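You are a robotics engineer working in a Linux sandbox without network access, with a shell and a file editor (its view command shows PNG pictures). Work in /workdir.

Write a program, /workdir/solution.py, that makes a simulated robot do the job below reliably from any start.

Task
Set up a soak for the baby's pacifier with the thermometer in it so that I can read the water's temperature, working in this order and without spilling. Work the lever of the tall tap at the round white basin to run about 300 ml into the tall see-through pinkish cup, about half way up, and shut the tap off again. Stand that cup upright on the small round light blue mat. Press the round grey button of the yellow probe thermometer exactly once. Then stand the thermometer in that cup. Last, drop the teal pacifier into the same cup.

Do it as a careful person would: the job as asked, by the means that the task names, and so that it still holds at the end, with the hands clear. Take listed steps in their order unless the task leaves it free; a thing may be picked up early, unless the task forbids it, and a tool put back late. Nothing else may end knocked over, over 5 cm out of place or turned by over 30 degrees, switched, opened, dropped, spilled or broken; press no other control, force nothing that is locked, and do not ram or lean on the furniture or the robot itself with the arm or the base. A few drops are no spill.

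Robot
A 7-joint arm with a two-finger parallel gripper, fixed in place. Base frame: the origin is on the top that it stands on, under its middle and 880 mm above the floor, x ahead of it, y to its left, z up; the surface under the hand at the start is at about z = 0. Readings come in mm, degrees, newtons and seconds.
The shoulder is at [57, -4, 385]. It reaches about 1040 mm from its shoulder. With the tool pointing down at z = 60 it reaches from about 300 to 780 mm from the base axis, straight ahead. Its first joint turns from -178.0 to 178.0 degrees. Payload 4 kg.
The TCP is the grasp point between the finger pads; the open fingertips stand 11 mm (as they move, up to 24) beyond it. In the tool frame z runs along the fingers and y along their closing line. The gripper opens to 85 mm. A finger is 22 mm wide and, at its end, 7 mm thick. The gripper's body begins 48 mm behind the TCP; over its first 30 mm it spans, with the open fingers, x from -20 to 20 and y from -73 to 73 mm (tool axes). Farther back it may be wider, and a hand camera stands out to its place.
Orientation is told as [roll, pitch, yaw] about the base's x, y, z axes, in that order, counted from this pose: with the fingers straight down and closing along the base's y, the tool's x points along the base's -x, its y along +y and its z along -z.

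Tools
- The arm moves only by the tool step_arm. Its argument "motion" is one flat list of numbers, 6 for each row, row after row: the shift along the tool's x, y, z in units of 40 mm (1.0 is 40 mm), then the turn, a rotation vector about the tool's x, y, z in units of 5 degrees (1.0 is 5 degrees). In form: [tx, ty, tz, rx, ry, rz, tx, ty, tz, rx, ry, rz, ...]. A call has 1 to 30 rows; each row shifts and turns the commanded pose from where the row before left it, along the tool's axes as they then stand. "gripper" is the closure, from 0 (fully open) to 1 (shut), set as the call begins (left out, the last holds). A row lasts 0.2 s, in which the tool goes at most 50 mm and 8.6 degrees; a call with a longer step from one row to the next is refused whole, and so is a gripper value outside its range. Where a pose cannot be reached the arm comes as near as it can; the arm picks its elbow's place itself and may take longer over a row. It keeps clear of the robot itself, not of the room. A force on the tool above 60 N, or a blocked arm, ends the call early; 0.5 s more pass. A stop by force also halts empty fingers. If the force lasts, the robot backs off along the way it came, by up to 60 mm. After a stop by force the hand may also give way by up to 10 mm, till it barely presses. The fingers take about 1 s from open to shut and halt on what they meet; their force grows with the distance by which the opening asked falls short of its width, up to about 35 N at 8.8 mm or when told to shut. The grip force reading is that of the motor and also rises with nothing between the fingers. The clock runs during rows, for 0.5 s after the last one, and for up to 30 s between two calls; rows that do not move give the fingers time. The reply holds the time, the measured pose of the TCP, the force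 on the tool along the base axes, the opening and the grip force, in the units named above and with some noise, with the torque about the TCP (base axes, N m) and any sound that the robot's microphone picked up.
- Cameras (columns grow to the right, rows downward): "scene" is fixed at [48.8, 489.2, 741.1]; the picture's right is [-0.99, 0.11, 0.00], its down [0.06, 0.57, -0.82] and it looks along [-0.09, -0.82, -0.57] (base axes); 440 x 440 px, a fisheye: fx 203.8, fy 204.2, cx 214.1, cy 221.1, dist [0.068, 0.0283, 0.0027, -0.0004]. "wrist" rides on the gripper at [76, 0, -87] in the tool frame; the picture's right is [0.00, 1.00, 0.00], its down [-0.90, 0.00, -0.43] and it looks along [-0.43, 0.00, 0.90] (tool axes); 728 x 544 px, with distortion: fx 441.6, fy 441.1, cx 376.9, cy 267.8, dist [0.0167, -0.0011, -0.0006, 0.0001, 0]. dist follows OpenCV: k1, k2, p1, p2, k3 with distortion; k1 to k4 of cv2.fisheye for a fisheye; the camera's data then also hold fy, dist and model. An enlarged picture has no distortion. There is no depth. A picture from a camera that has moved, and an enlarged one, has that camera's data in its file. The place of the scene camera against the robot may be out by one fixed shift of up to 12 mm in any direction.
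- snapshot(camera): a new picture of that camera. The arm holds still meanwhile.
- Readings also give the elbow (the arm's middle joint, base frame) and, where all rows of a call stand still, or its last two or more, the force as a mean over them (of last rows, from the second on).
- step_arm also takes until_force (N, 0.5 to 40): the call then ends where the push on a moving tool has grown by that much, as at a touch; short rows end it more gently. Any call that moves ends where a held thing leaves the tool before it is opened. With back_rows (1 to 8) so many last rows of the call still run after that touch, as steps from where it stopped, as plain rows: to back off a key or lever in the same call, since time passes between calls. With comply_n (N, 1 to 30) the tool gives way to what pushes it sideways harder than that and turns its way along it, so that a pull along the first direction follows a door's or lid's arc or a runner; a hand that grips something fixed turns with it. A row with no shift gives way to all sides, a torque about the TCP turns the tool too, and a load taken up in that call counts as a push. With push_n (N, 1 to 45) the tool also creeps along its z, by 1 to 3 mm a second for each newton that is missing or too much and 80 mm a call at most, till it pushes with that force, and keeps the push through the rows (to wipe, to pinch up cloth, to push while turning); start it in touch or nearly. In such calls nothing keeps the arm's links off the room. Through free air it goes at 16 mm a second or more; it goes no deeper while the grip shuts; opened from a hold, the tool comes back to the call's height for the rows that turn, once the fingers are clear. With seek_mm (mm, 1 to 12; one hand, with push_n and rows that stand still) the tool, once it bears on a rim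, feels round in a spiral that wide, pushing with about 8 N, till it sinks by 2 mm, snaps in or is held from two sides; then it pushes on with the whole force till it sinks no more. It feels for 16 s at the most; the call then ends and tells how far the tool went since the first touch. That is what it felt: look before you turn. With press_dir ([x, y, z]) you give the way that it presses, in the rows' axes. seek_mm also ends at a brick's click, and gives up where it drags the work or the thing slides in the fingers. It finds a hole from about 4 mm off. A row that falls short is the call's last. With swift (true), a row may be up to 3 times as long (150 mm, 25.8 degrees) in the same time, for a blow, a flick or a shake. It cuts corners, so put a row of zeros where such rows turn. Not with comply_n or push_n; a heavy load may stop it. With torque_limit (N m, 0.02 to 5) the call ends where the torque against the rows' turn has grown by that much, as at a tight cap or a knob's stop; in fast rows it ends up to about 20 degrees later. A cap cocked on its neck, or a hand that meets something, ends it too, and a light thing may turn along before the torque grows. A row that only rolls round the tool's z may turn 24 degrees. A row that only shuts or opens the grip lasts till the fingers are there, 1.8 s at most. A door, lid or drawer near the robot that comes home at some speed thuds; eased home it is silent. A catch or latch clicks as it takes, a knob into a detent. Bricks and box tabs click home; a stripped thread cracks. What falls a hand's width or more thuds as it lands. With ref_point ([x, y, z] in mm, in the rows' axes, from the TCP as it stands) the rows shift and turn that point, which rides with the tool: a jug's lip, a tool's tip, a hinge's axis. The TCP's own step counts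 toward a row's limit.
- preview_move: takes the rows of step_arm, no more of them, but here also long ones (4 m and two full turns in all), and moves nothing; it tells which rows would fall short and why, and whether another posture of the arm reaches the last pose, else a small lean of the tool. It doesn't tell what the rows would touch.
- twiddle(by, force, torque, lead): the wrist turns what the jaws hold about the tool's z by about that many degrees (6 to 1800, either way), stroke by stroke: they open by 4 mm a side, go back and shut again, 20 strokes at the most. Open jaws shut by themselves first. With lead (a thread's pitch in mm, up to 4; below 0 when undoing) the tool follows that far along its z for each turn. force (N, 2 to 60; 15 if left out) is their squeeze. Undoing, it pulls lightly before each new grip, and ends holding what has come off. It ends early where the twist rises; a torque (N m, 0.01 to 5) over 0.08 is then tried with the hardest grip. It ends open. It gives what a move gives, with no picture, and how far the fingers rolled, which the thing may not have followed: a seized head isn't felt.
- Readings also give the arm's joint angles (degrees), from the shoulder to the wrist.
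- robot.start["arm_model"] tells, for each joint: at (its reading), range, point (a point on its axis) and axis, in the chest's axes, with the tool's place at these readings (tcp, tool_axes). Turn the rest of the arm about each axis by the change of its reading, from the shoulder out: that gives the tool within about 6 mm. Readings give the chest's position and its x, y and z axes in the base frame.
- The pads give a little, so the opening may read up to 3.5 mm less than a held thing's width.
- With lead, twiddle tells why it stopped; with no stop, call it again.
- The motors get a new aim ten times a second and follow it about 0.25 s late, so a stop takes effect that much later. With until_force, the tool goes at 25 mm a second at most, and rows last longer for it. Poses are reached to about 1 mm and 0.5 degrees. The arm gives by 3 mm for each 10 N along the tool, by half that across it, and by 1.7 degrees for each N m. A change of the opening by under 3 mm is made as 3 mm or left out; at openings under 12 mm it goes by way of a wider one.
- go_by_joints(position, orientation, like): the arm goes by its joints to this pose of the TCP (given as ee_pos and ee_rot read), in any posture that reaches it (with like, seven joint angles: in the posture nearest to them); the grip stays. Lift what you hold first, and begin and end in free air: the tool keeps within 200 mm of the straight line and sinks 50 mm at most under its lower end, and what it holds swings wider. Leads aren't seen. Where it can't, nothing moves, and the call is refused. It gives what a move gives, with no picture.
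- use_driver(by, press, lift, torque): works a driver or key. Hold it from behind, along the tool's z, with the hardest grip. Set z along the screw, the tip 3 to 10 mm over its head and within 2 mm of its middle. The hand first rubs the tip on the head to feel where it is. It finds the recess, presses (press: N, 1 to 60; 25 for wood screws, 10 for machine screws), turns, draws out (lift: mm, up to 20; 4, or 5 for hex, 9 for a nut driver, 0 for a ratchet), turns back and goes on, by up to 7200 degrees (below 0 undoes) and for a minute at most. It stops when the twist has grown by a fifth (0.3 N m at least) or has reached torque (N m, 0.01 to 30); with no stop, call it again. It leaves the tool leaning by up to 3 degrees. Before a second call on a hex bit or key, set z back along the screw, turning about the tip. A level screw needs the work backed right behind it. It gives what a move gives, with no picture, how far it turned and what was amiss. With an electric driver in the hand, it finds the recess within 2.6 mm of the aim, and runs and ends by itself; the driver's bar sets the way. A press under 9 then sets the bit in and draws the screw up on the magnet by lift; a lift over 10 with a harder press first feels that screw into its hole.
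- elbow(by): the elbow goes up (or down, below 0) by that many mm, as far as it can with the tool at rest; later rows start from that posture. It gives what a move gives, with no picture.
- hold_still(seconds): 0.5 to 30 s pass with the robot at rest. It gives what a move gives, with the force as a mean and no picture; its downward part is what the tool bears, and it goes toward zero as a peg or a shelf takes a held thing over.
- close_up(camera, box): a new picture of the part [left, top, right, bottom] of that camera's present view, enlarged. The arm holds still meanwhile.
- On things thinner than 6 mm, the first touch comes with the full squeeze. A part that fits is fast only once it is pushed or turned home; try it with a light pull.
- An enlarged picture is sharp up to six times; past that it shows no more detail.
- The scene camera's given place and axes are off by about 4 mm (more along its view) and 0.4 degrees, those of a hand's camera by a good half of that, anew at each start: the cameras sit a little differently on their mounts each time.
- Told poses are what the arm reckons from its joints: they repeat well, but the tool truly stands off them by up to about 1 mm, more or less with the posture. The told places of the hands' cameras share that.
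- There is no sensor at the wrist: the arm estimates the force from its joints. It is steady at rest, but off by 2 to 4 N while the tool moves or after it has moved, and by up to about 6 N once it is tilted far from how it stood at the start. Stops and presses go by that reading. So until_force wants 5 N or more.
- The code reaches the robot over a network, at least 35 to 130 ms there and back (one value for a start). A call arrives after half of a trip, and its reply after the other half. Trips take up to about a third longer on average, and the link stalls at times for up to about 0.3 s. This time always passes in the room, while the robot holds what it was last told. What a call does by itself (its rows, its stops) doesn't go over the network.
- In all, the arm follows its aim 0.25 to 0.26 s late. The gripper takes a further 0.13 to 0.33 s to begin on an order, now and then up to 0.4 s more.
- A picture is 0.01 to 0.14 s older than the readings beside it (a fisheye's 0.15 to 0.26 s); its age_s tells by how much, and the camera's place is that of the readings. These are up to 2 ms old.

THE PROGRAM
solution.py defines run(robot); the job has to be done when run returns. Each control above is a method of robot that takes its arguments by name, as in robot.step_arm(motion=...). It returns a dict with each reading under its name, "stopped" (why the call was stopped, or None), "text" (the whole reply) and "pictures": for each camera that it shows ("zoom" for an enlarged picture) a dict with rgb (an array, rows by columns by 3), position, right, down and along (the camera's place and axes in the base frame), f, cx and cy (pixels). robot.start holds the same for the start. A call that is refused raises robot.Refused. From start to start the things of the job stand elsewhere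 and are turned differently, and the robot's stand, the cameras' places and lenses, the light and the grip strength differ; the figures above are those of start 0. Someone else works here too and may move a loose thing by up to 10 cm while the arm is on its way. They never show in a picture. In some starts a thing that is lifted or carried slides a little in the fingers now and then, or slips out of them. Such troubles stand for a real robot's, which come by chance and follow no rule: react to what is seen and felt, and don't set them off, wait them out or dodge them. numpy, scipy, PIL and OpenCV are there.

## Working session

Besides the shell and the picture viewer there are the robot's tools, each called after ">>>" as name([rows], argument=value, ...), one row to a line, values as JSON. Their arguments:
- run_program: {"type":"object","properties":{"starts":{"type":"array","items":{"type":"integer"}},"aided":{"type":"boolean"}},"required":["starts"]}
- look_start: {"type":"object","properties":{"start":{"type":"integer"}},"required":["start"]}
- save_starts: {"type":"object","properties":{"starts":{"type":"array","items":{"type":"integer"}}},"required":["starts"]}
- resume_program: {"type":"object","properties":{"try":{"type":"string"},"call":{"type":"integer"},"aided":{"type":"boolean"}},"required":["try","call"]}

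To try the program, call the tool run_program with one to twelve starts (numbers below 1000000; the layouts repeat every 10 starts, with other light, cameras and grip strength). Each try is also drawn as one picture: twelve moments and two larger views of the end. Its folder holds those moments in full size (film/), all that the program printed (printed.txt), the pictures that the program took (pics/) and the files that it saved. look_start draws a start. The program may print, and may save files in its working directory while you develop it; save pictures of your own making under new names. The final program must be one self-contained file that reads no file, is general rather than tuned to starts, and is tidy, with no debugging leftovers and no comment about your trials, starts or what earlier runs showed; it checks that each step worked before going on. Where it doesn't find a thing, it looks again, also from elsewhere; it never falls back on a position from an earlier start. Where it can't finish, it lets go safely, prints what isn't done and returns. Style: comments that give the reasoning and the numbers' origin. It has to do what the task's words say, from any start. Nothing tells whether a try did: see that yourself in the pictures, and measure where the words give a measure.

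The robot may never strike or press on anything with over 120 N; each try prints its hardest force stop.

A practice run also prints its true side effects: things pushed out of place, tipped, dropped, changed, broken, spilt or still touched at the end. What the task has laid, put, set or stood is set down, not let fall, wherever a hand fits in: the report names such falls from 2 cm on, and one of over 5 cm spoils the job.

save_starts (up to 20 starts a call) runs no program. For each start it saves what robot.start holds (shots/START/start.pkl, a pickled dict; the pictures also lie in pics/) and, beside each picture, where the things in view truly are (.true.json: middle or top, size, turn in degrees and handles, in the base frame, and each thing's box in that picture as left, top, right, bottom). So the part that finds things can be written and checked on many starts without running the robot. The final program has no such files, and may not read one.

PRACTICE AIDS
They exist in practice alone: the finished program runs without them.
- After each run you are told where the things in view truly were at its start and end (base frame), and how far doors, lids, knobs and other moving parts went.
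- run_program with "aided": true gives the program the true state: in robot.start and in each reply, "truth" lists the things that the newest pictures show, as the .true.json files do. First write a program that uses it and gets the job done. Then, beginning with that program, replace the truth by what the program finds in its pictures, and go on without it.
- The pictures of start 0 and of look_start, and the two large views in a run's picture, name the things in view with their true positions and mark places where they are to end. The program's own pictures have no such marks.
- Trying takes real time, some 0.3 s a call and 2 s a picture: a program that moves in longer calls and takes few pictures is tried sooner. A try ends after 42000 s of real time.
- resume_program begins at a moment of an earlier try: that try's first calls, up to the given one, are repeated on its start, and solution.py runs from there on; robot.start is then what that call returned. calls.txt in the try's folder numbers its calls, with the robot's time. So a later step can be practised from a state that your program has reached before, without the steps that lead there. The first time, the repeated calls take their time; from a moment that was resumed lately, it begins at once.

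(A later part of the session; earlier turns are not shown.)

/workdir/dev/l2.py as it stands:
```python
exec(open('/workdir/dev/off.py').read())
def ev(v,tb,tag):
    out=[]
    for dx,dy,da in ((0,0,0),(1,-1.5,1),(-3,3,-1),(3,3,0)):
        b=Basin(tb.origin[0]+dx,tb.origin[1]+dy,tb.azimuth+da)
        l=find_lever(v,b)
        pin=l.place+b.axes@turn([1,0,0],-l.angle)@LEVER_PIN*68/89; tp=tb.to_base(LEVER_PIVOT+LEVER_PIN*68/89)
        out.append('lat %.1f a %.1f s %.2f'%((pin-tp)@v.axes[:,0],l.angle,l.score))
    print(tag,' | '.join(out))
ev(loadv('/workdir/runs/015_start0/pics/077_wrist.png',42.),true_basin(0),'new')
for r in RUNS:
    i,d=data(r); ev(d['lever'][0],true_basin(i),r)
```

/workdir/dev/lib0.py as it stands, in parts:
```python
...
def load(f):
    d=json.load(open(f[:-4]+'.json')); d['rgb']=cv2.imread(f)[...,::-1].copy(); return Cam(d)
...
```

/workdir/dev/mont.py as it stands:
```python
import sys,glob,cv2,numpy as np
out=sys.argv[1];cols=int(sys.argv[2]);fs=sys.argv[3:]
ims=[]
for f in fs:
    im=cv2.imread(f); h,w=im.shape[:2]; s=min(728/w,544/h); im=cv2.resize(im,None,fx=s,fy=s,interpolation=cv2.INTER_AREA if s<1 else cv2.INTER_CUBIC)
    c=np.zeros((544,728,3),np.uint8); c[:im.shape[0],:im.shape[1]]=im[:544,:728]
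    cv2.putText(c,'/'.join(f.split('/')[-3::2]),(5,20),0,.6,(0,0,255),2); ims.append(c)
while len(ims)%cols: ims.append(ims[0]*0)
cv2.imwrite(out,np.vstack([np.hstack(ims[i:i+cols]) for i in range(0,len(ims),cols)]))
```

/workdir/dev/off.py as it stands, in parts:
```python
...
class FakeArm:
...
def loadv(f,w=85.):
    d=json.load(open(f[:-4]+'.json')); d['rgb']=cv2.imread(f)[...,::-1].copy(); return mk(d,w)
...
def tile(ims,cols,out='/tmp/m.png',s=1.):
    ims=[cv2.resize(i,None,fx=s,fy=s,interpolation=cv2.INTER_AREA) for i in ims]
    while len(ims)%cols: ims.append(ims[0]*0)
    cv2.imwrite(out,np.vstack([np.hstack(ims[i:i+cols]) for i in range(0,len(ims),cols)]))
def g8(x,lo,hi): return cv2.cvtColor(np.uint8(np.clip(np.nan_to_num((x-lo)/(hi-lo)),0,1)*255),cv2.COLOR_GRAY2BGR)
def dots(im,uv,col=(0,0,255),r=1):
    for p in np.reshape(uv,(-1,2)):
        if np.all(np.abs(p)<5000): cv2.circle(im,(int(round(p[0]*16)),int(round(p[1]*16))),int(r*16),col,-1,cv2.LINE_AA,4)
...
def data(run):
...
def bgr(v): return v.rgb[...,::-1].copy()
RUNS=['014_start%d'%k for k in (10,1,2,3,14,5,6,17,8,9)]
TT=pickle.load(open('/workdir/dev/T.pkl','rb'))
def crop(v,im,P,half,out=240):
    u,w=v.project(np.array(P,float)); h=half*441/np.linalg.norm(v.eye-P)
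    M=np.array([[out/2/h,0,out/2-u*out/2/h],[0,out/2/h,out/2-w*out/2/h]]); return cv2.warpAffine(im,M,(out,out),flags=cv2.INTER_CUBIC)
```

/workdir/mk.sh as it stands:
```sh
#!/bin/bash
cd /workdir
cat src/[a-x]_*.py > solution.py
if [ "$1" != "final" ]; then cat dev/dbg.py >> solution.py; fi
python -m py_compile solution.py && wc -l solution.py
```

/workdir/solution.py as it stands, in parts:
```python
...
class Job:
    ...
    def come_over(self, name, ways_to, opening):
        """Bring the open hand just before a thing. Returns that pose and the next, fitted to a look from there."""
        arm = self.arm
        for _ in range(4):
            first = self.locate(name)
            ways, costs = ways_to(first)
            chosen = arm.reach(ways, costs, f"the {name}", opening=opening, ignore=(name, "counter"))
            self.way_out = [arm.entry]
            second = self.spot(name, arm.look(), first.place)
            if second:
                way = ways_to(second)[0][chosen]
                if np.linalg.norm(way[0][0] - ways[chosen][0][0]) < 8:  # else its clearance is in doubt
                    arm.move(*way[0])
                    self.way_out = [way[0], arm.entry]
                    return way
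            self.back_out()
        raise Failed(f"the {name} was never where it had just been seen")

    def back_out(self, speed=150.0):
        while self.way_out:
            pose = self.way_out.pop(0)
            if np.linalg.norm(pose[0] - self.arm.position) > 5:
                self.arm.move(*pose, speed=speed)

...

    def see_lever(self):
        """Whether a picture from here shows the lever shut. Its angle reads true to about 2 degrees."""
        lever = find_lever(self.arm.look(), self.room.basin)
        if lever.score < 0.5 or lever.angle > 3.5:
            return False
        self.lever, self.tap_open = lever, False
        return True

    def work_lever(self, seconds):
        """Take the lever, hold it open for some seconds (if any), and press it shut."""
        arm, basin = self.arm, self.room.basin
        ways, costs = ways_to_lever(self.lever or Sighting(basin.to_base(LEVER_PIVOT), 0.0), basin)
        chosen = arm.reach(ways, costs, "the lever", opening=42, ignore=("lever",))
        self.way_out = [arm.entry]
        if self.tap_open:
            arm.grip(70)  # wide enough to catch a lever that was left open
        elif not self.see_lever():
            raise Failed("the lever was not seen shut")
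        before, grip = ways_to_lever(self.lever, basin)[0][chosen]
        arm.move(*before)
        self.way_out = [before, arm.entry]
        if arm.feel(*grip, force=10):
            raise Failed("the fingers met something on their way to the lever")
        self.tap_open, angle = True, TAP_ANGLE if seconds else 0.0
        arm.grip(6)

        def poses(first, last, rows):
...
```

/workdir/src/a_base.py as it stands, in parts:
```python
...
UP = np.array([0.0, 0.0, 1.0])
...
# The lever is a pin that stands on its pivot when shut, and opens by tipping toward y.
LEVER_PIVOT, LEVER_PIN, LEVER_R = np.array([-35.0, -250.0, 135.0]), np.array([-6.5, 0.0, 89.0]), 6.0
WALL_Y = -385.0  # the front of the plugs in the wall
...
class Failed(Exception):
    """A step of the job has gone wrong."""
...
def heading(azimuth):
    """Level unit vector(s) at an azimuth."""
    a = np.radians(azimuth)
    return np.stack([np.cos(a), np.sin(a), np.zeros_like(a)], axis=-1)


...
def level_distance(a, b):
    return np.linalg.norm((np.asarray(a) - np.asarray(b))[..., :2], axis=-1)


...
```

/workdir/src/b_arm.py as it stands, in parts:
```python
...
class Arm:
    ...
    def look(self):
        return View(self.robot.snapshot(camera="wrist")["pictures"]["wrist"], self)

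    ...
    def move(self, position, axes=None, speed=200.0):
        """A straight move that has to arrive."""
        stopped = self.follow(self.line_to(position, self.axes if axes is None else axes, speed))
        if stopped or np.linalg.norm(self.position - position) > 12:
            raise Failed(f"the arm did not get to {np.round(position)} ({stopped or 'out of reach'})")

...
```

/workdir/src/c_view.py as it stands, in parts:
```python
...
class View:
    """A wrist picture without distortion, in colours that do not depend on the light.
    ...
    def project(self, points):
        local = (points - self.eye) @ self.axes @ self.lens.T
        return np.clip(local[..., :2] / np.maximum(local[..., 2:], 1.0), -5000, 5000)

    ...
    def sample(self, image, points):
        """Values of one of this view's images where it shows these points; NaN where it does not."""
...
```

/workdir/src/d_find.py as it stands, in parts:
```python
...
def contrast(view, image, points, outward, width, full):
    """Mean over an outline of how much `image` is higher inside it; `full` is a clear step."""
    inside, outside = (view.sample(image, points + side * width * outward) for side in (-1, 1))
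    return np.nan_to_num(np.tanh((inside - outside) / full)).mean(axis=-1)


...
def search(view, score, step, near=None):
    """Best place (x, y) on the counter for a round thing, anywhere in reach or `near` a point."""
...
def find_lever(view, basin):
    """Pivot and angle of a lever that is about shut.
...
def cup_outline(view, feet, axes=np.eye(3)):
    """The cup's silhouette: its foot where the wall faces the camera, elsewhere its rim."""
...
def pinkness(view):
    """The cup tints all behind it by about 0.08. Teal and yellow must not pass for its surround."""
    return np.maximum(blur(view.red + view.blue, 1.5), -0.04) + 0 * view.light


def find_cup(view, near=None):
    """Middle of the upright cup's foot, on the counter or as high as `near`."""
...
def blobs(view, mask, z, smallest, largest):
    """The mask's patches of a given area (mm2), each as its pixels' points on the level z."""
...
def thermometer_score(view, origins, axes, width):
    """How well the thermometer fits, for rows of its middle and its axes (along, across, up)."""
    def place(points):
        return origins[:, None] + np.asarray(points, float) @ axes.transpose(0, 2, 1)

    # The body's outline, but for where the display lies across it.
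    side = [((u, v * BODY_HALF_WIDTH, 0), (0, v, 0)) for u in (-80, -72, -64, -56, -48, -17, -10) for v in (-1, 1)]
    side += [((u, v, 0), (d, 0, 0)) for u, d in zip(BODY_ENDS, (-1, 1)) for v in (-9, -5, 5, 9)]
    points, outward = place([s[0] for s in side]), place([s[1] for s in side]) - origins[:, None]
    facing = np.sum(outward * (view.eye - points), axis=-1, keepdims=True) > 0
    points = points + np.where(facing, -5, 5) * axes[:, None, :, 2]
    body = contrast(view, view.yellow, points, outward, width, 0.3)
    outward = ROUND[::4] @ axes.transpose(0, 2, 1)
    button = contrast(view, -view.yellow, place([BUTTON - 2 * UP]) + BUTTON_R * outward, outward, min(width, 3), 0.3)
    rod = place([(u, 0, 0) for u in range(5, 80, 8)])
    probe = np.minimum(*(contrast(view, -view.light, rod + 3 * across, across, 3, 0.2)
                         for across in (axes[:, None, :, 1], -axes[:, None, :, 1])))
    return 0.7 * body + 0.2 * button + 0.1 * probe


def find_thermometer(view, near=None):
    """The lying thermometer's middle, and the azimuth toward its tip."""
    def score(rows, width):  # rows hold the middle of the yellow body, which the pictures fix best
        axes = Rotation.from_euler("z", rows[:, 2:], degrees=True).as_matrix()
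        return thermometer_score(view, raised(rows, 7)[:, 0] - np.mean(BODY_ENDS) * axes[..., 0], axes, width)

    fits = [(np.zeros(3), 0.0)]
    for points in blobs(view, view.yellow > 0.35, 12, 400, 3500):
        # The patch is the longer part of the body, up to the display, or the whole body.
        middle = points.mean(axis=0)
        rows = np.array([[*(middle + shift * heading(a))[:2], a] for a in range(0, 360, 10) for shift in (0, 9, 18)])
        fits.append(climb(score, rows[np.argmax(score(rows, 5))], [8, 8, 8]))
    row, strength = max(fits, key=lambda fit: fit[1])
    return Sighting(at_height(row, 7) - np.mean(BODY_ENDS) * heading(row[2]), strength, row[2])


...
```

```bash
cd /workdir; sed -i 's/np.array(\[-6.5, 0.0, 89.0\]), 6.0/np.array([-4.5, 0.0, 89.0]), 5.5/' src/a_base.py; python dev/l2.py
```

```text
new lat -2.1 a -0.4 s 0.77 | lat -2.3 a -0.2 s 0.84 | lat -3.3 a 1.2 s 0.67 | lat -2.8 a -0.0 s 0.81
014_start10 lat -0.7 a 0.4 s 0.96 | lat 0.1 a -1.0 s 0.96 | lat -1.1 a 2.0 s 0.94 | lat -0.2 a -0.5 s 0.95
014_start1 lat -1.4 a -0.3 s 0.96 | lat -0.3 a -1.5 s 0.96 | lat -2.5 a 2.2 s 0.91 | lat -0.8 a -1.6 s 0.96
014_start2 lat -0.8 a 0.9 s 0.95 | lat 0.3 a -1.4 s 0.93 | lat -1.9 a 3.1 s 0.88 | lat -0.7 a 0.7 s 0.95
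014_start3 lat -0.1 a 1.0 s 0.95 | lat 1.1 a -1.1 s 0.96 | lat -0.2 a 1.0 s 0.95 | lat 1.2 a -1.9 s 0.96
014_start14 lat 0.6 a 0.5 s 0.98 | lat 1.7 a -1.2 s 0.97 | lat -0.6 a 2.9 s 0.95 | lat 1.3 a -0.9 s 0.97
014_start5 lat -2.0 a 0.7 s 0.94 | lat -1.2 a -0.6 s 0.92 | lat -2.3 a 1.3 s 0.92 | lat -1.2 a -1.0 s 0.92
014_start6 lat -0.3 a 0.2 s 0.97 | lat 0.6 a -1.4 s 0.97 | lat -0.9 a 2.1 s 0.95 | lat 0.4 a -0.9 s 0.97
014_start17 lat -0.5 a 0.2 s 0.96 | lat 0.5 a -0.9 s 0.96 | lat -0.6 a 1.0 s 0.96 | lat 0.5 a -1.5 s 0.96
014_start8 lat -0.8 a 0.8 s 0.95 | lat 0.2 a -0.7 s 0.94 | lat -1.3 a 2.6 s 0.90 | lat -0.0 a -0.8 s 0.95
014_start9 lat 1.7 a -0.2 s 0.95 | lat 2.7 a -2.3 s 0.95 | lat 0.2 a 2.0 s 0.94 | lat 2.4 a -1.9 s 0.95
```

```bash
cd /workdir; cat > dev/l4.py <<'EOF'
exec(open('/workdir/dev/off.py').read())
ims=[]
for f in ('021','034','038','040','045'):
    v=loadv(f'/workdir/runs/015_start0/pics/{f}_wrist.png')
    print(f,find_thermometer(v))
    P=np.array([300,-40,7.])
    ims+= [crop(v,bgr(v),P,100,280),crop(v,g8(v.yellow,0,1),P,100,280)]
    print(v.sample(v.yellow,np.array([274,-62,13.])+np.arange(-85,0,8)[:,None]*heading(-143)).round(2).tolist())
tile(ims[::2]+ims[1::2],5)
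EOF
python dev/l4.py
```

```text
021 Sighting(place=array([ 473.1, -241.7,    7. ]), score=np.float32(0.18211362), angle=np.float64(201.16736000000003))
[nan, nan, nan, nan, nan, nan, nan, nan, nan, nan, nan]
034 Sighting(place=array([274.2, -63. ,   7. ]), score=np.float32(0.44484705), angle=np.float64(217.76524799999999))
[0.5600000023841858, 0.05999999865889549, 0.07000000029802322, 0.46000000834465027, 0.46000000834465027, 0.41999998688697815, nan, nan, nan, nan, nan]
038 Sighting(place=array([ 561.8, -250.4,    7. ]), score=np.float32(0.193086), angle=np.float64(329.4656))
[0.2199999988079071, 0.05000000074505806, 0.07000000029802322, 0.17000000178813934, 0.17000000178813934, 0.17000000178813934, -0.14000000059604645, 0.30000001192092896, 0.2800000011920929, 0.30000001192092896, 0.05999999865889549]
040 Sighting(place=array([ 511.2, -271.9,    7. ]), score=np.float32(0.23406056), angle=np.float64(261.315584))
[0.3100000023841858, 0.05000000074505806, 0.05999999865889549, 0.20000000298023224, 0.2199999988079071, 0.20000000298023224, -0.07000000029802322, 0.3799999952316284, 0.33000001311302185, 0.36000001430511475, 0.05000000074505806]
045 Sighting(place=array([ 570.4, -219.1,    7. ]), score=np.float32(0.18820386), angle=np.float64(7.007359999999999))
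[0.2199999988079071, 0.03999999910593033, 0.09000000357627869, 0.1599999964237213, 0.17000000178813934, 0.15000000596046448, -0.20000000298023224, 0.23000000417232513, 0.2199999988079071, 0.25, 0.07999999821186066]
```

View /tmp/m.png

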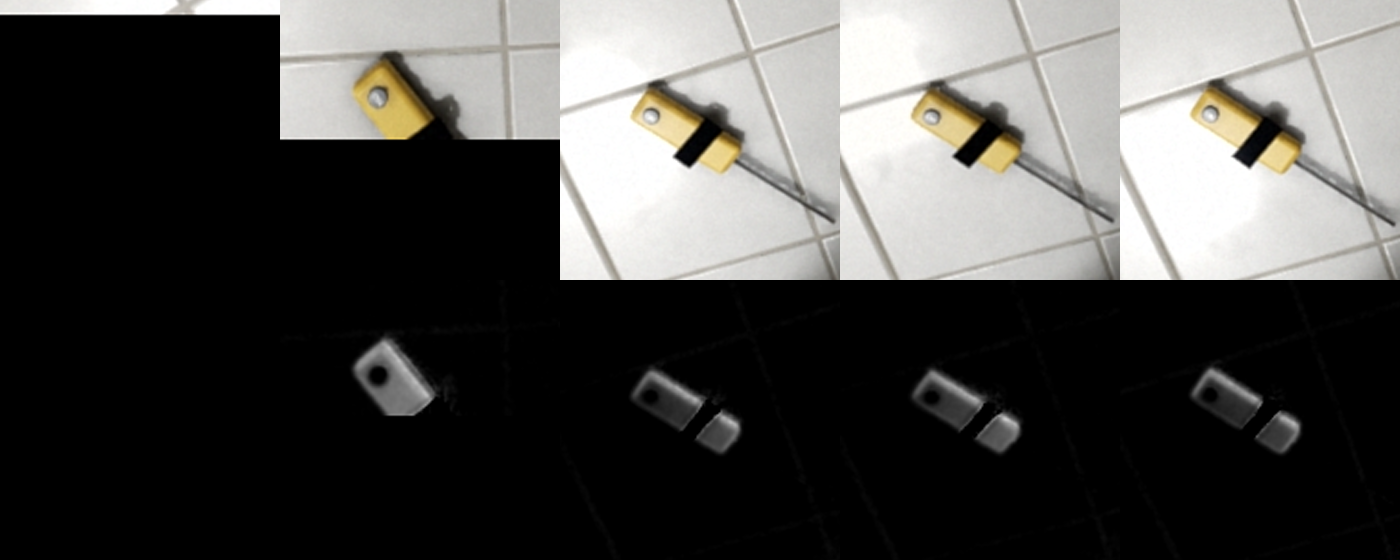

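```bash
cd /workdir; python - <<'EOF'
p='src/d_find.py'
s=open(p).read()
s=s.replace("""    body = contrast(view, view.yellow, points, outward, width, 0.3)""","""    body = contrast(view, view.yellow, points, outward, width, 0.2)""")
s=s.replace("outward, min(width, 3), 0.3)","outward, min(width, 3), 0.2)")
s=s.replace("""    for points in blobs(view, view.yellow > 0.35, 12, 400, 3500):
""","""    # The body is 0.6 yellow, but only 0.17 where a lamp glares on it.
    for points in itertools.chain(*(blobs(view, view.yellow > least, 12, 400, 3500) for least in (0.35, 0.12))):
""")
open(p,'w').write(s)
EOF
python dev/l4.py | grep Sight; cat > dev/l5.py <<'EOF'
exec(open('/workdir/dev/off.py').read())
for r in RUNS:
    i,d=data(r); out=[]
    T=[t for v in sum(d.values(),[]) for n,t in v.truth.items() if n=='probe thermometer'][0]
    t0=time.time()
    for tag in ('scanA','scanB','thermo','mat','paci','cup','shelf'):
        for v in d[tag][:2]:
            s=find_thermometer(v); e=level_distance(s.place,T['middle'])
            out.append('%s%.2f%s'%(tag[0],s.score,'(%.1f)'%e if e<15 else 'X'))
    print(i,' '.join(out),'%.0f'%(time.time()-t0))
EOF
python dev/l5.py
```

```text
021 Sighting(place=array([ 488. , -186.3,    7. ]), score=np.float32(0.19980264), angle=np.float64(129.83488))
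034 Sighting(place=array([274.6, -63. ,   7. ]), score=np.float32(0.5376492), angle=np.float64(218.03776))
038 Sighting(place=array([273.7, -60.2,   7. ]), score=np.float32(0.6399851), angle=np.float64(217.07840000000002))
040 Sighting(place=array([273.4, -60.2,   7. ]), score=np.float32(0.65308404), angle=np.float64(216.64601599999997))
045 Sighting(place=array([273.6, -60.2,   7. ]), score=np.float32(0.6863523), angle=np.float64(217.136))Traceback (most recent call last):
  File "/workdir/dev/l5.py", line 8, in <module>
    s=find_thermometer(v); e=level_distance(s.place,T['middle'])
                                                    ~^^^^^^^^^^
KeyError: 'middle'
```

```bash
cd /workdir; python - <<'EOF'
exec(open('/workdir/dev/off.py').read())
i,d=data(RUNS[0]); print(d['thermo'][0].truth['probe thermometer']); print(TT[0] if isinstance(TT,(list,dict)) else TT)
EOF
```

```text
{'name': 'probe thermometer', 'centre': [274.0, -62.0, 7.0], 'size': [170.0, 28.0, 14.0], 'yaw': -143.0, 'tilt': 0, 'foot_top_z': [0.0, 14.0]}
{'measuring cup': [739.0, 50.0, 68.0], 'drip mat': [627.0, -34.0, 2.0], 'probe thermometer': [274.0, -62.0, 7.0], 'pacifier': [681.0, -234.0, 17.0], 'probe thermometer start button': [333.0, -18.0, 16.0]}
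```

```bash
cd /workdir; sed -i "s/T\['middle'\]/T['centre']/" dev/l5.py; python dev/l5.py
```

```text
10 s0.68(2.8) s0.59(3.5) s0.20X s0.21X t0.89(1.4) m0.16X p0.22X c0.00X s0.09X s0.12X 3Traceback (most recent call last):
  File "/workdir/dev/l5.py", line 7, in <module>
    for v in d[tag][:2]:
             ~^^^^^
KeyError: 'shelf'
```

```bash
cd /workdir; sed -i "s/d\[tag\]\[:2\]/d.get(tag,[])[:2]/" dev/l5.py; python dev/l5.py
```

```text
10 s0.68(2.8) s0.59(3.5) s0.20X s0.21X t0.89(1.4) m0.16X p0.22X c0.00X s0.09X s0.12X 4
1 s0.75(3.6) s0.81(3.3) s0.24X s0.17X t0.91(1.4) m0.24X p0.31X c0.86(2.0) 2
2 s0.80(0.3) s0.85(0.1) s0.24X s0.21X t0.95(0.6) m0.24X p0.25X c0.00X 1
3 s0.92(1.7) s0.88(1.9) s0.24X s0.22X t0.98(2.3) m0.00X p0.00X c0.00X 1
14 s0.81(0.8) s0.78(1.4) s0.20X s0.21X t0.89(0.9) m0.79(1.4) p0.00X c0.00X 1
5 s0.81(1.4) s0.83(1.7) s0.22X s0.17X t0.89(1.5) m0.37X p0.30X c0.57(2.1) 2
6 s0.82(5.0) s0.84(4.9) s0.24X s0.16X t0.92(2.0) m0.30X p0.00X c0.00X 1
17 s0.86(1.3) s0.85(1.0) s0.30X s0.22X t0.97(1.2) m0.26X p0.00X c0.00X 1
8 s0.88(0.9) s0.88(1.0) s0.22X s0.22X t0.91(0.5) m0.00X p0.38X c0.77(2.9) 2
9 s0.78(3.3) s0.73(3.6) s0.24X s0.21X t0.95(1.1) m0.37X p0.00X c0.00X 1
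```

```bash
cd /workdir; python - <<'EOF'
p='src/f_job.py'
s=open(p).read()
old=s[s.index("    def see_lever"):s.index("    def work_lever")]
new='''    def see_lever(self, widest):
        """The lever as a picture from here shows it, or None if that is more open than `widest`."""
        lever = find_lever(self.arm.look(), self.room.basin)
        return lever if lever.score > 0.5 and lever.angle < widest else None

'''
s=s.replace(old,new)
s=s.replace("""        elif not self.see_lever():
            raise Failed("the lever was not seen shut")
""","""        else:  # its angle reads up to 3 degrees off, but by the same from the same pose
            self.lever = self.see_lever(4.5)
            if self.lever is None:
                raise Failed("the lever was not seen shut")
""")
s=s.replace("""        self.back_out()
        self.see_lever()
""","""        arm.move(*self.way_out.pop(0))
        self.tap_open = self.see_lever(self.lever.angle + 1.5) is None
        self.back_out()
""")
open(p,'w').write(s)
EOF
./mk.sh
```

```text
1637 solution.py
```

>>> run_program(starts=[0])

```text
start 0: the program ran to its end; ended at 611 s after 287 calls; force stops 0; side effects: none; picture: runs/016_start0/film.png
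truly, at the start (base frame, mm): measuring cup middle [739.0, 50.0, 68.0], turned -91.0 degrees; drip mat middle [627.0, -34.0, 2.0], turned -73.0 degrees; probe thermometer start button middle [333.0, -18.0, 16.0], slid to -0.0 (shut 0.0, open 2.0); probe thermometer middle [274.0, -62.0, 7.0], turned -143.0 degrees; pacifier middle [681.0, -234.0, 17.0], turned 180.0 degrees
truly, at the end (base frame, mm): measuring cup middle [630.0, -34.0, 72.0], turned -93.0 degrees; drip mat middle [627.0, -34.0, 2.0], turned -73.0 degrees; probe thermometer start button middle [333.0, -18.0, 16.0], slid to -0.0 (shut 0.0, open 2.0); probe thermometer middle [274.0, -62.0, 7.0], turned -143.0 degrees; pacifier middle [681.0, -234.0, 17.0], turned 180.0 degrees; gold bangle middle [520.0, -225.0, 9.0], turned 180.0 degrees; jewelry dish middle [480.0, -225.0, 7.0], turned 180.0 degrees; silver brooch middle [440.0, -250.0, 11.0], turned 180.0 degrees; battery middle [540.0, -310.0, 25.0], turned 180.0 degrees; rechargeable battery middle [580.0, -330.0, 25.0], turned 180.0 degrees; automatic soap dispenser middle [615.0, -369.0, 85.0], turned 180.0 degrees; ultrasonic cleaner lid middle [400.0, -414.0, 106.0], turned to -0.0 degrees (shut 0.0, open 105.0); dental retainer middle [343.0, -228.0, 5.0], turned -160.0 degrees; ultrasonic cleaner start button middle [340.0, -332.0, 53.0], slid to -0.0 (shut 0.0, open 3.0); toothpaste tube middle [457.0, -514.0, 558.0], turned -171.0 degrees
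truly, parts that move: probe thermometer start button slides from 0 (shut) to 2 (open) mm: -0 at the start, -0 to -0 on the way, -0 at the end; battery cover turns from 0 (shut) to 120 (open) degrees: -0 at the start, -0 to -0 on the way, -0 at the end; counter tap turns from 0 (shut) to 45 (open) degrees: 0 at the start, 0 to 12.8 on the way, 0 at the end; ultrasonic cleaner lid turns from 0 (shut) to 105 (open) degrees: -0 at the start, -0 to -0 on the way, -0 at the end; ultrasonic cleaner start button slides from 0 (shut) to 3 (open) mm: -0 at the start, -0 to -0 on the way, -0 at the end; electric toothbrush start button slides from 0 (shut) to 2 (open) mm: -0 at the start, -0 to -0 on the way, -0 at the end; nail care drawer slides from 0 (shut) to 380 (open) mm: 0 at the start, 0 to 0 on the way, 0 at the end
The cup holds about 313 ml.
Trying to stand the cup on the mat: the mat was not found.
Trying to stand the cup on the mat: the mat was not found.
Trying to stand the cup on the mat: the mat was not found.
Trying to stand the cup on the mat: the mat was not found.
Not done: stand the cup on the mat; press the thermometer's button; stand the thermometer in the cup; drop the pacifier into the cup.
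```

```bash
cd /workdir; cat > dev/lg.sh <<'EOF'
#!/bin/bash
# usage: lg.sh run from to
awk -v a=$2 -v b=$3 '{n=substr($0,2,3)+0; if(n>=a && n<=b) print}' /workdir/runs/$1*/log.txt | sed -e 's/stopped in row \([0-9]*\): the force on the tool changed.*lies on[^h]*.*/TOUCH r\1/' -e "s/{'gripper': \(...\)[0-9]*}/g\1/" -e 's/  */ /g' | cut -c1-170
EOF
chmod +x dev/lg.sh; dev/lg.sh 016 59 140 | grep -v snap
```

```text
[ 59 124.2] < find_cup S([ 907.7 -303.3 12. ], 0.60, 0.0) 
[ 59 124.2] < locate S([ 907.7 -303.3 12. ], 0.60, 0.0) 
[ 59 124.2] < cup_under_spout [ 907.7 -303.3 12. ] cpu 3.5
[ 59 124.2] > water_in_cup ()
[ 59 124.2] < water_level (32.95, 0.13) 
[ 59 124.2] < water_in_cup 0.00 
[ 59 124.2] > work_lever (8.33)
[ 60 128.0] go_b p [ 783.8 -444.8 252.2] w 84.8 F [0.2 0. 2.3] q [-42 58 -13 76 18 -15 -3] 
[ 61 130.5] step 2 g0.5 p [ 783.8 -444.9 251. ] w 42.3 F [0.6 0.2 2.6] 
[ 61 130.5] < reach the lever way 0 of 12 cost 0.0 gap [60.] cpu 0.2
[ 61 130.5] > see_lever (4.50)
[ 62 130.5] < find_lever S([ 869.6 -480.4 135. ], 0.84, -0.8) 
[ 62 130.5] < see_lever S([ 869.6 -480.4 135. ], 0.84, -0.8) 
[ 63 131.6] step 1 p [ 783.9 -444.4 250.7] w 42.3 F [1.1 0.2 2.4] 
[ 64 136.1] step 19 {'until_force': 10} p [ 856.4 -476.4 208.8] w 42.3 F [-1.8 -0.3 1.7] 
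[ 65 138.2] step 2 g0.9 p [ 856.4 -475.3 209.1] w 11.6 F [-2.2 2.3 2.3] 
[ 66 139.4] step 3 p [ 856.3 -460.4 207.1] w 11.6 F [-1.8 0.5 3.6] 
[ 67 147.0] hold {'seconds': 7.033333333333334} p [ 856.3 -460.3 207.1] w 11.6 F [-1.5 0.5 3.9] 
[ 68 148.5] step 4 p [ 856.6 -476.7 209.5] w 11.6 F [-2.5 7.4 5.9] 
[ 69 150.6] step 2 g0.5 p [ 856.6 -476.6 209.4] w 42.3 F [0.3 0.2 3.8] 
[ 70 152.1] step 4 p [ 783.1 -448.5 251. ] w 42.3 F [ 1.5 -1.1 2.2] 
[ 70 152.1] > see_lever (0.72)
[ 71 152.1] < find_lever S([ 869.7 -481.2 135. ], 0.68, 0.5) 
[ 71 152.1] < see_lever S([ 869.7 -481.2 135. ], 0.68, 0.5) 
[ 71 152.1] > make_sure_tap_is_shut ()
[ 71 152.1] > cup_under_spout ()
[ 71 152.1] > locate (cup)
[ 72 155.1] go_b p [ 705.7 -236. 221.7] w 42.3 F [ 0.5 -2.5 1.5] q [-22 49 -1 113 3 -44 -1] 
[ 73 156.9] step 2 g0.0 p [ 705.9 -236.1 221.6] w 85.2 F [ 0.4 -2.7 1.5] 
[ 73 156.9] < reach look at [ 908. -303. 74.] way 0 of 90 cost 0.0 gap [60.] cpu 0.3
[ 74 156.9] < find_cup S([ 907.9 -303.3 12. ], 0.64, 0.0) 
[ 74 156.9] < locate S([ 907.9 -303.3 12. ], 0.64, 0.0) 
[ 74 156.9] < cup_under_spout [ 907.9 -303.3 12. ] 
[ 74 156.9] > water_in_cup ()
[ 74 156.9] < water_level (31.45, 0.84) 
[ 74 156.9] < water_in_cup 117.31 
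[ 74 156.9] > work_lever (12.98)
[ 75 160.0] go_b p [ 784.6 -444.7 250.6] w 85.2 F [-0.9 -0.2 2.3] q [-42 58 -12 76 18 -15 -3] 
[ 76 161.8] step 2 g0.5 p [ 783.7 -444.3 250.8] w 42.3 F [ 0.2 -0.2 2.8] 
[ 76 161.8] < reach the lever way 0 of 12 cost 0.0 gap [60.] cpu 0.2
[ 76 161.8] > see_lever (4.50)
[ 77 161.8] < find_lever S([ 869.6 -480.4 135. ], 0.82, -0.1) 
[ 77 161.8] < see_lever S([ 869.6 -480.4 135. ], 0.82, -0.1) 
[ 78 162.9] step 1 p [ 784.7 -443.7 251. ] w 42.3 F [-0.5 0.2 3. ] 
[ 79 167.1] step 18 {'until_force': 10} p [ 856.8 -476.6 207.8] w 42.3 F [0. 0.7 1.9] 
[ 80 168.8] step 2 g0.9 p [ 856.8 -475.8 208.3] w 11.6 F [-0.5 2.1 2.1] 
[ 81 170.0] step 3 p [ 857.1 -460.1 206.6] w 11.6 F [ 0.9 -0.3 2.3] 
[ 82 182.3] hold {'seconds': 11.677495175577715} p [ 857.1 -460.1 206.6] w 11.6 F [1.6 0. 2.7] 
[ 83 183.7] step 4 p [ 857.1 -477. 208.8] w 11.6 F [-0.1 5.6 3.5] 
[ 84 186.2] step 2 g0.5 p [ 857.1 -476.9 208.7] w 42.3 F [ 0.7 -0.2 2.5] 
[ 85 187.6] step 4 p [ 783.8 -447.1 251. ] w 42.3 F [ 0.2 -0.1 1.6] 
[ 85 187.6] > see_lever (1.40)
[ 86 187.6] < find_lever S([ 869.6 -480.4 135. ], 0.81, -0.1) 
[ 86 187.6] < see_lever S([ 869.6 -480.4 135. ], 0.81, -0.1) 
[ 86 187.6] > make_sure_tap_is_shut ()
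[ 86 187.6] > cup_under_spout ()
[ 86 187.6] > locate (cup)
[ 87 190.6] go_b p [ 706.3 -235.7 221. ] w 42.3 F [ 2.4 -1.9 2.5] q [-22 49 -1 113 3 -45 0] 
[ 88 192.7] step 2 g0.0 p [ 706.4 -235.8 220.7] w 84.8 F [ 2.4 -2.1 2.7] 
[ 88 192.7] < reach look at [ 908. -303. 74.] way 0 of 90 cost 0.0 gap [60.] cpu 0.3
[ 89 192.7] < find_cup S([ 907.9 -303.3 12. ], 0.62, 0.0) 
[ 89 192.7] < locate S([ 907.9 -303.3 12. ], 0.62, 0.0) 
[ 89 192.7] < cup_under_spout [ 907.9 -303.3 12. ] 
[ 89 192.7] > water_in_cup ()
[ 89 192.7] < water_level (71.00, 0.92) 
[ 89 192.7] < water_in_cup 312.56 
[ 89 192.7] > cup_on_mat ()
[ 89 192.7] > locate (mat)
[ 90 195.7] go_b p [523.6 -27.3 209. ] w 84.8 F [ 0. -0.8 1.1] q [ -5 26 -1 133 -2 -12 2] 
[ 90 195.7] < reach look at [626. -33. 4.] way 0 of 90 cost 0.0 gap [60.] cpu 0.3
[ 91 195.7] < find_mat S([627. -32.8 4. ], 0.82, 0.0) 
[ 91 195.7] < locate S([627. -32.8 4. ], 0.82, 0.0) 
[ 91 195.7] > move_cup ([627. -32.8 4. ])
[ 91 195.7] > take (cup, function, 38)
[ 91 195.7] > come_over (cup, function, 38)
[ 91 195.7] > locate (cup)
[ 92 198.9] go_b p [ 706.9 -235.9 221.2] w 84.8 F [-0.4 0.9 0.4] q [-21 49 0 113 4 -44 -2] 
[ 92 198.9] < reach look at [ 908. -303. 74.] way 0 of 90 cost 0.0 gap [60.] cpu 0.4
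[ 93 198.9] < find_cup S([ 907.9 -303.5 12. ], 0.63, 0.0) 
[ 93 198.9] < locate S([ 907.9 -303.5 12. ], 0.63, 0.0) 
[ 94 201.8] go_b p [ 813.6 -203.7 295. ] w 84.8 F [-0.3 -1.5 2.3] q [-14 45 2 90 6 -12 -2] 
[ 95 205.4] go_b p [ 922. -261.2 214.1] w 84.8 F [ 1.6 -2.2 2.5] q [-14 73 4 27 6 43 -6] 
[ 96 207.2] step 2 g0.5 p [ 922. -261.2 214.1] w 38.4 F [ 1.6 -2.1 2.6] 
[ 96 207.2] < reach the cup way 0 of 11 cost 0.0 gap [23.] cpu 0.2
[ 97 207.2] < find_cup S([ 905.5 -301.6 12. ], 0.65, 0.0) 
[ 98 208.3] step 1 p [ 919.5 -259.5 213.8] w 38.4 F [ 2.3 -2.6 1.9] 
[ 98 208.3] < come_over (([ 919.6 -259.3 214. ], arr(3, 3)), ([ 919.6 -259.3 139. ], arr(3, 3))) 
[ 99 211.9] step 15 {'until_force': 8} p [ 918.8 -259.1 138.8] w 38.4 F [ 0.3 -0.4 3.2] 
[100 213.5] step 2 g1.0 p [ 918.6 -259.5 139. ] w 8.0 F [ 0.3 -1.2 3.5] 
[100 213.5] < take ([-79.4 31.6 103.7], arr(3, 3)) 
[101 214.9] step 4 p [ 918.5 -258.4 163.3] w 8.0 F [-0.5 -0.2 -4.2] 
[101 214.9] > carry_cup ([627. -32.8 4. ], True)
[102 220.4] step 12 p [ 815.3 -161.8 287.6] w 8.0 F [ 1.5 -0.9 -2.1] 
[103 224.6] step 18 p [541.9 -76.9 287.1] w 8.0 F [ 1.5 0.3 -2.9] 
[104 224.6] < find_mat S([627. -33.7 4. ], 0.80, 0.0) 
[105 227.1] step 8 p [640. 10.2 286.5] w 8.0 F [-0.1 -1.6 -3.5] 
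[106 229.5] step 8 p [638. 10.3 155.8] w 8.0 F [-0.2 1. -1.1] 
[106 229.5] > set_down (([638.5 10.1 131. ], arr(3, 3)))
[107 232.4] step 12 {'until_force': 6} p [638.5 10.4 131.2] w 7.7 F [-0.1 0.4 0.3] TOUCH r11
[107 232.4] > release ((([638.5 10.1 206. ], arr(3, 3))))
[108 234.3] step 2 g0.5 p [638.4 10. 130.9] w 38.4 F [0.6 0.8 2.1] 
[109 235.7] step 4 p [638.3 10.4 206.3] w 38.4 F [ 1.4 -1.1 1.6] 
[109 235.7] > locate (mat)
[110 237.7] go_b p [626.9 53.2 238.4] w 38.4 F [ 1.3 -1.4 -0.2] q [ 21 31 16 120 -4 -9 -13] 
[111 239.7] go_b p [524.2 -28.4 209. ] w 38.4 F [0.5 1.4 1.8] q [ -4 26 0 133 2 -11 -2] 
[112 241.5] step 2 g0.0 p [524.4 -28.5 208.5] w 85.2 F [0. 1.4 2.1] 
[112 241.5] < reach look at [627. -34. 4.] way 0 of 90 cost 0.0 gap [60.] cpu 0.4
[113 241.5] < find_mat S([626.2 -33.1 4. ], 0.38, 0.0) 
[114 247.2] go_b p [ 540.6 -125.8 295.3] w 85.2 F [-0.2 0. 0.8] q [-60 34 -38 100 -16 44 85] 
[114 247.2] < reach look at [627. -34. 4.] way 0 of 90 cost 0.0 gap [60.] cpu 0.3
[115 247.2] < find_mat S([626.2 -33.2 4. ], 0.33, 0.0) 
[116 252.9] go_b p [524.9 -28.4 212.9] w 85.2 F [ 1.2 -0.4 1.4] q [ -3 32 1 101 0 44 0] 
[117 258.0] go_b p [551.4 66.8 295.2] w 85.2 F [ 0.4 0.4 -0.9] q [ 53 31 38 103 18 43 -86] 
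[117 258.0] < reach look at [627. -34. 4.] way 0 of 90 cost 0.0 gap [60.] cpu 0.3
[118 258.0] < find_mat S([628.3 -33.1 4. ], 0.33, 0.0) 
[119 263.9] go_b p [ 564.2 -316.2 368.4] w 85.2 F [1. 2.1 2. ] q [-32 26 1 84 -2 48 4] 
[119 263.9] < reach look at [ 633. -355. 0.] way 0 of 90 cost 0.0 gap [60.] cpu 0.3
[120 263.9] < find_mat S([ 429.5 -478.5 4. ], 0.18, 0.0) 
[121 266.9] go_b p [619.8 -30. 368.9] w 85.2 F [ 0.7 -1.5 0.5] q [-4 21 -1 92 1 44 0] 
[121 266.9] < reach look at [698. -34. 0.] way 0 of 90 cost 0.0 gap [60.] cpu 0.3
[122 266.9] < find_mat S([624.3 -31.5 4. ], 0.39, 0.0) 
[123 269.3] go_b p [ 398.5 -128.6 376.7] w 85.2 F [0.8 0.4 0.9] q [-16 2 6 111 -1 56 5] 
[123 269.3] < reach look at [ 400. -128. 0.] way 6 of 90 cost 8.0 gap [60.] cpu 0.3
[124 269.3] < find_mat S([ 304. -444.6 4. ], 0.23, 0.0) 
[125 273.7] go_b p [ 667.1 -412.3 368.2] w 85.2 F [0.8 1.3 2.2] q [-35 46 0 48 -1 64 3] 
[125 273.7] < reach look at [ 734. -454. 0.] way 0 of 90 cost 0.0 gap [35.] cpu 0.2
[126 273.7] < find_mat S([ 402.6 -370.1 4. ], 0.21, 0.0) 
[127 277.7] go_b p [382.2 -25.1 367.5] w 85.2 F [1.8 0. 0.4] q [ -7 7 -3 107 0 69 0] 
[127 277.7] < reach look at [298. -20. 0.] way 12 of 90 cost 16.7 gap [60.] cpu 0.3
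[128 277.7] < find_mat S([ 329.4 -364.3 4. ], 0.14, 0.0) 
[129 281.1] go_b p [ 463.6 -386.6 368.8] w 85.2 F [-0.6 0.7 0.1] q [-45 21 0 92 -3 45 7] 
[129 281.1] < reach look at [ 524. -437. 0.] way 0 of 90 cost 0.0 gap [26.] cpu 0.2
[130 281.1] < find_mat S([ 462.8 -375.2 4. ], 0.18, 0.0) 
[131 284.2] go_b p [ 761.5 -100.7 367.3] w 85.2 F [-0.3 0.2 1.1] q [-9 42 0 57 0 59 1] 
[131 284.2] < reach look at [ 839. -112. 0.] way 0 of 90 cost 0.0 gap [60.] cpu 0.3
[132 284.2] < find_mat S([597.8 -19.6 4. ], 0.19, 0.0) 
[133 288.4] go_b p [ 280.6 -259.7 377.3] w 85.2 F [1.7 0.4 0.6] q [-47 -1 4 114 -2 56 10] 
[133 288.4] < reach look at [ 281. -260. 0.] way 6 of 90 cost 8.0 gap [60.] cpu 0.3
[134 288.4] < find_mat S([ 63.9 -470.2 4. ], 0.29, 0.0) 
[135 291.2] go_b p [ 495.4 -152.1 368.4] w 85.2 F [-0.9 0.8 1.4] q [-23 9 -3 109 -1 40 4] 
[135 291.2] < reach look at [ 570. -176. 0.] way 0 of 90 cost 0.0 gap [60.] cpu 0.2
[136 291.2] < find_mat S([649.1 -7.8 4. ], 0.26, 0.0) 
[137 295.6] go_b p [ 605.1 -281.4 369.2] w 85.2 F [-1. 1.8 1.4] q [-12 33 13 73 11 60 -52] 
[137 295.6] < reach look at [ 633. -355. 0.] way 0 of 90 cost 0.0 gap [60.] cpu 0.3
[138 295.6] < find_mat S([ 425.7 -483.7 4. ], 0.26, 0.0) 
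[139 298.3] go_b p [640.5 19.5 369. ] w 85.2 F [-0.6 0.1 0.3] q [ 19 29 12 79 14 59 -58] 
[139 298.3] < reach look at [698. -34. 0.] way 0 of 90 cost 0.0 gap [60.] cpu 0.2
[140 298.3] < find_mat S([622.6 -38.4 4. ], 0.36, 0.0) 
```

```bash
cd /workdir; cat > dev/pic.py <<'EOF'
# maps call numbers in log.txt to picture files
import glob,re,sys
def pics(run):
    d=glob.glob(f'/workdir/runs/{run}*')[0]
    calls=[int(l[1:4]) for l in open(d+'/log.txt') if l.rstrip().endswith(' snap')]
    fs=sorted(glob.glob(d+'/pics/*_wrist.png'),key=lambda f:int(f.split('/')[-1].split('_')[0]))[1:]
    return dict(zip(calls,fs))
if __name__=='__main__':
    m=pics(sys.argv[1]); print(' '.join(m[int(c)] for c in sys.argv[2:]))
EOF
cat > dev/show.sh <<'EOF'
#!/bin/bash
r=$1; shift
python /workdir/dev/mont.py /tmp/m.png ${COLS:-2} $(python /workdir/dev/pic.py $r "$@")
EOF
chmod +x dev/show.sh; dev/show.sh 016 104 113 115 89
```

```text
(no output)
```

View /tmp/m.png

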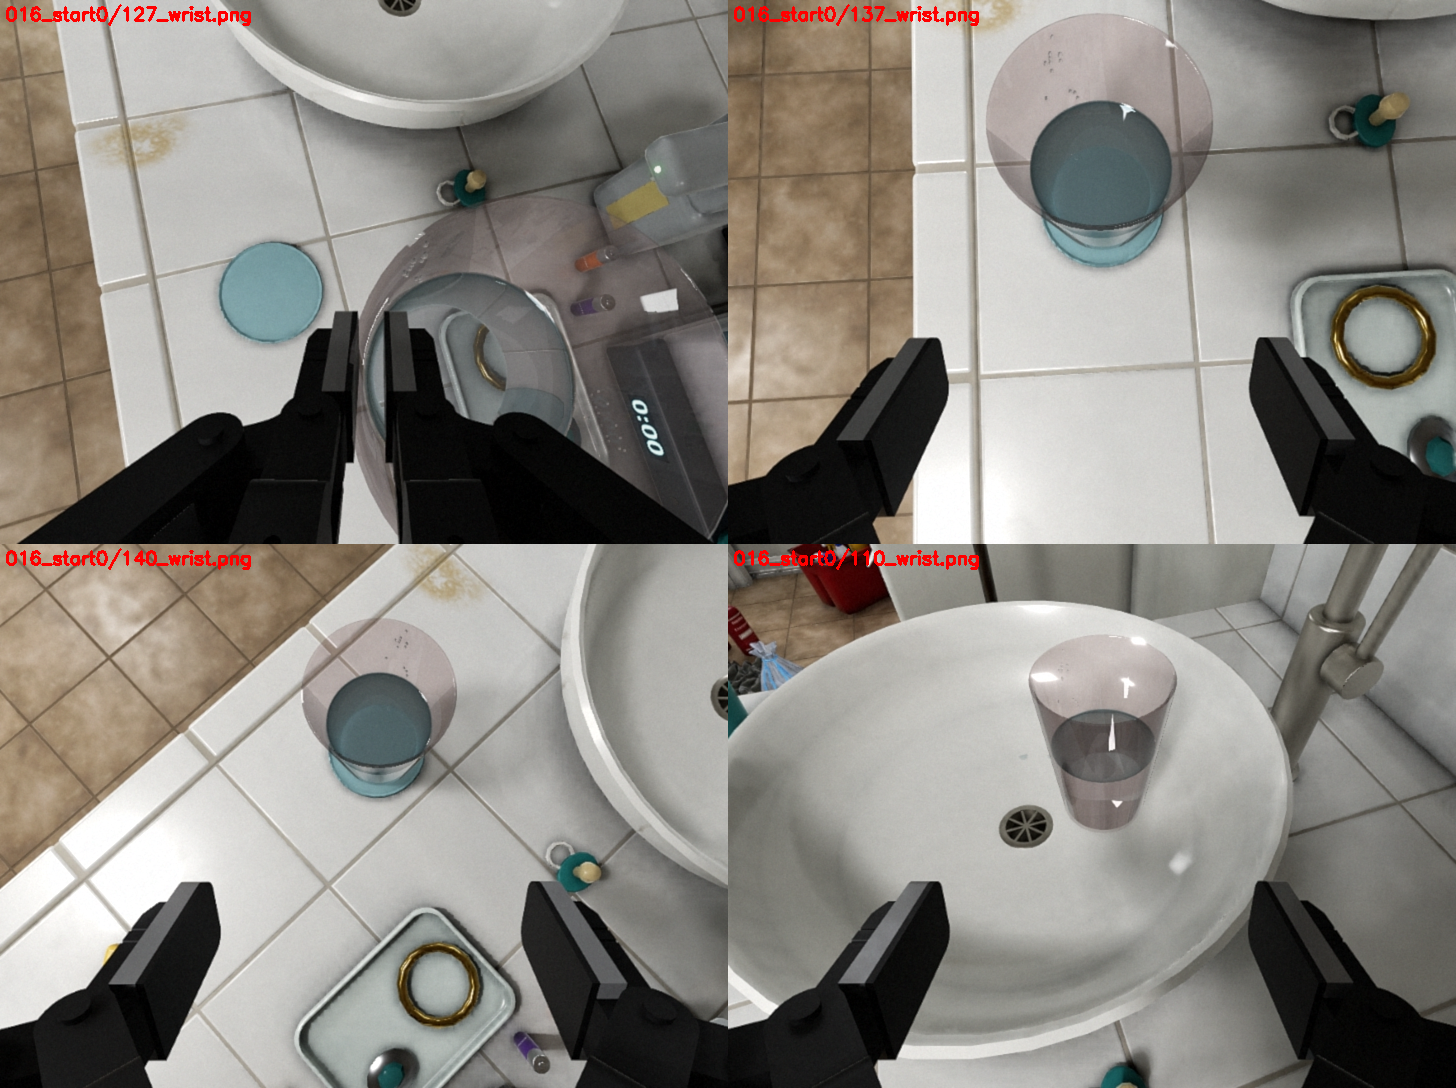

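```bash
cd /workdir; cat >> dev/off.py <<'EOF'
sys.path.insert(0,'/workdir/dev'); from pic import pics
import re
def runview(run,call):
    d=glob.glob(f'/workdir/runs/{run}*')[0]; w=85.; sh=np.zeros(3)
    for l in open(d+'/log.txt'):
        if not l.startswith('[') or int(l[1:4])>call: continue
        m=re.search(r' w ([\d.]+) F',l)
        if m: w=float(m.group(1))
        m=re.search(r'camera_shift \(\[(.*?)\]',l)
        if m: sh=np.array(m.group(1).split(),float)
    f=pics(run)[call]; j=json.load(open(f[:-4]+'.json')); j['rgb']=cv2.imread(f)[...,::-1].copy()
    a=FakeArm(j,w); a.camera_shift=sh; v=View(j,a); v.arm=a
    v.rgb=cv2.undistort(j['rgb'],v.lens,np.array(j['dist'])); return v
EOF
cat > dev/l6.py <<'EOF'
exec(open('/workdir/dev/off.py').read())
ims=[]
for c,T in ((59,[903,-304,12]),(89,[903,-304,12]),(113,[630,-34,4]),(115,[630,-34,4])):
    v=runview('016',c); T=np.array(T,float); s=find_cup(v,T); print(s)
    a=bgr(v); b=g8(pinkness(v),-.05,.2)
    for im in (a,b):
        dots(im,v.project(cup_outline(v,T[None])[0]),(0,255,0),.8); dots(im,v.project(cup_outline(v,s.place[None])[0]),(0,0,255),.8)
        ims.append(crop(v,im,T+75*UP,95,360))
tile(ims[::2]+ims[1::2],4)
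EOF
python dev/l6.py
```

```text
Sighting(place=array([ 907.7, -303.1,   12. ]), score=np.float32(0.6041797), angle=0.0)
Sighting(place=array([ 908. , -303.4,   12. ]), score=np.float32(0.6172119), angle=0.0)
Sighting(place=array([629.6, -33.7,   4. ]), score=np.float32(0.65363604), angle=0.0)
Sighting(place=array([628.5, -34.4,   4. ]), score=np.float32(0.611841), angle=0.0)
```

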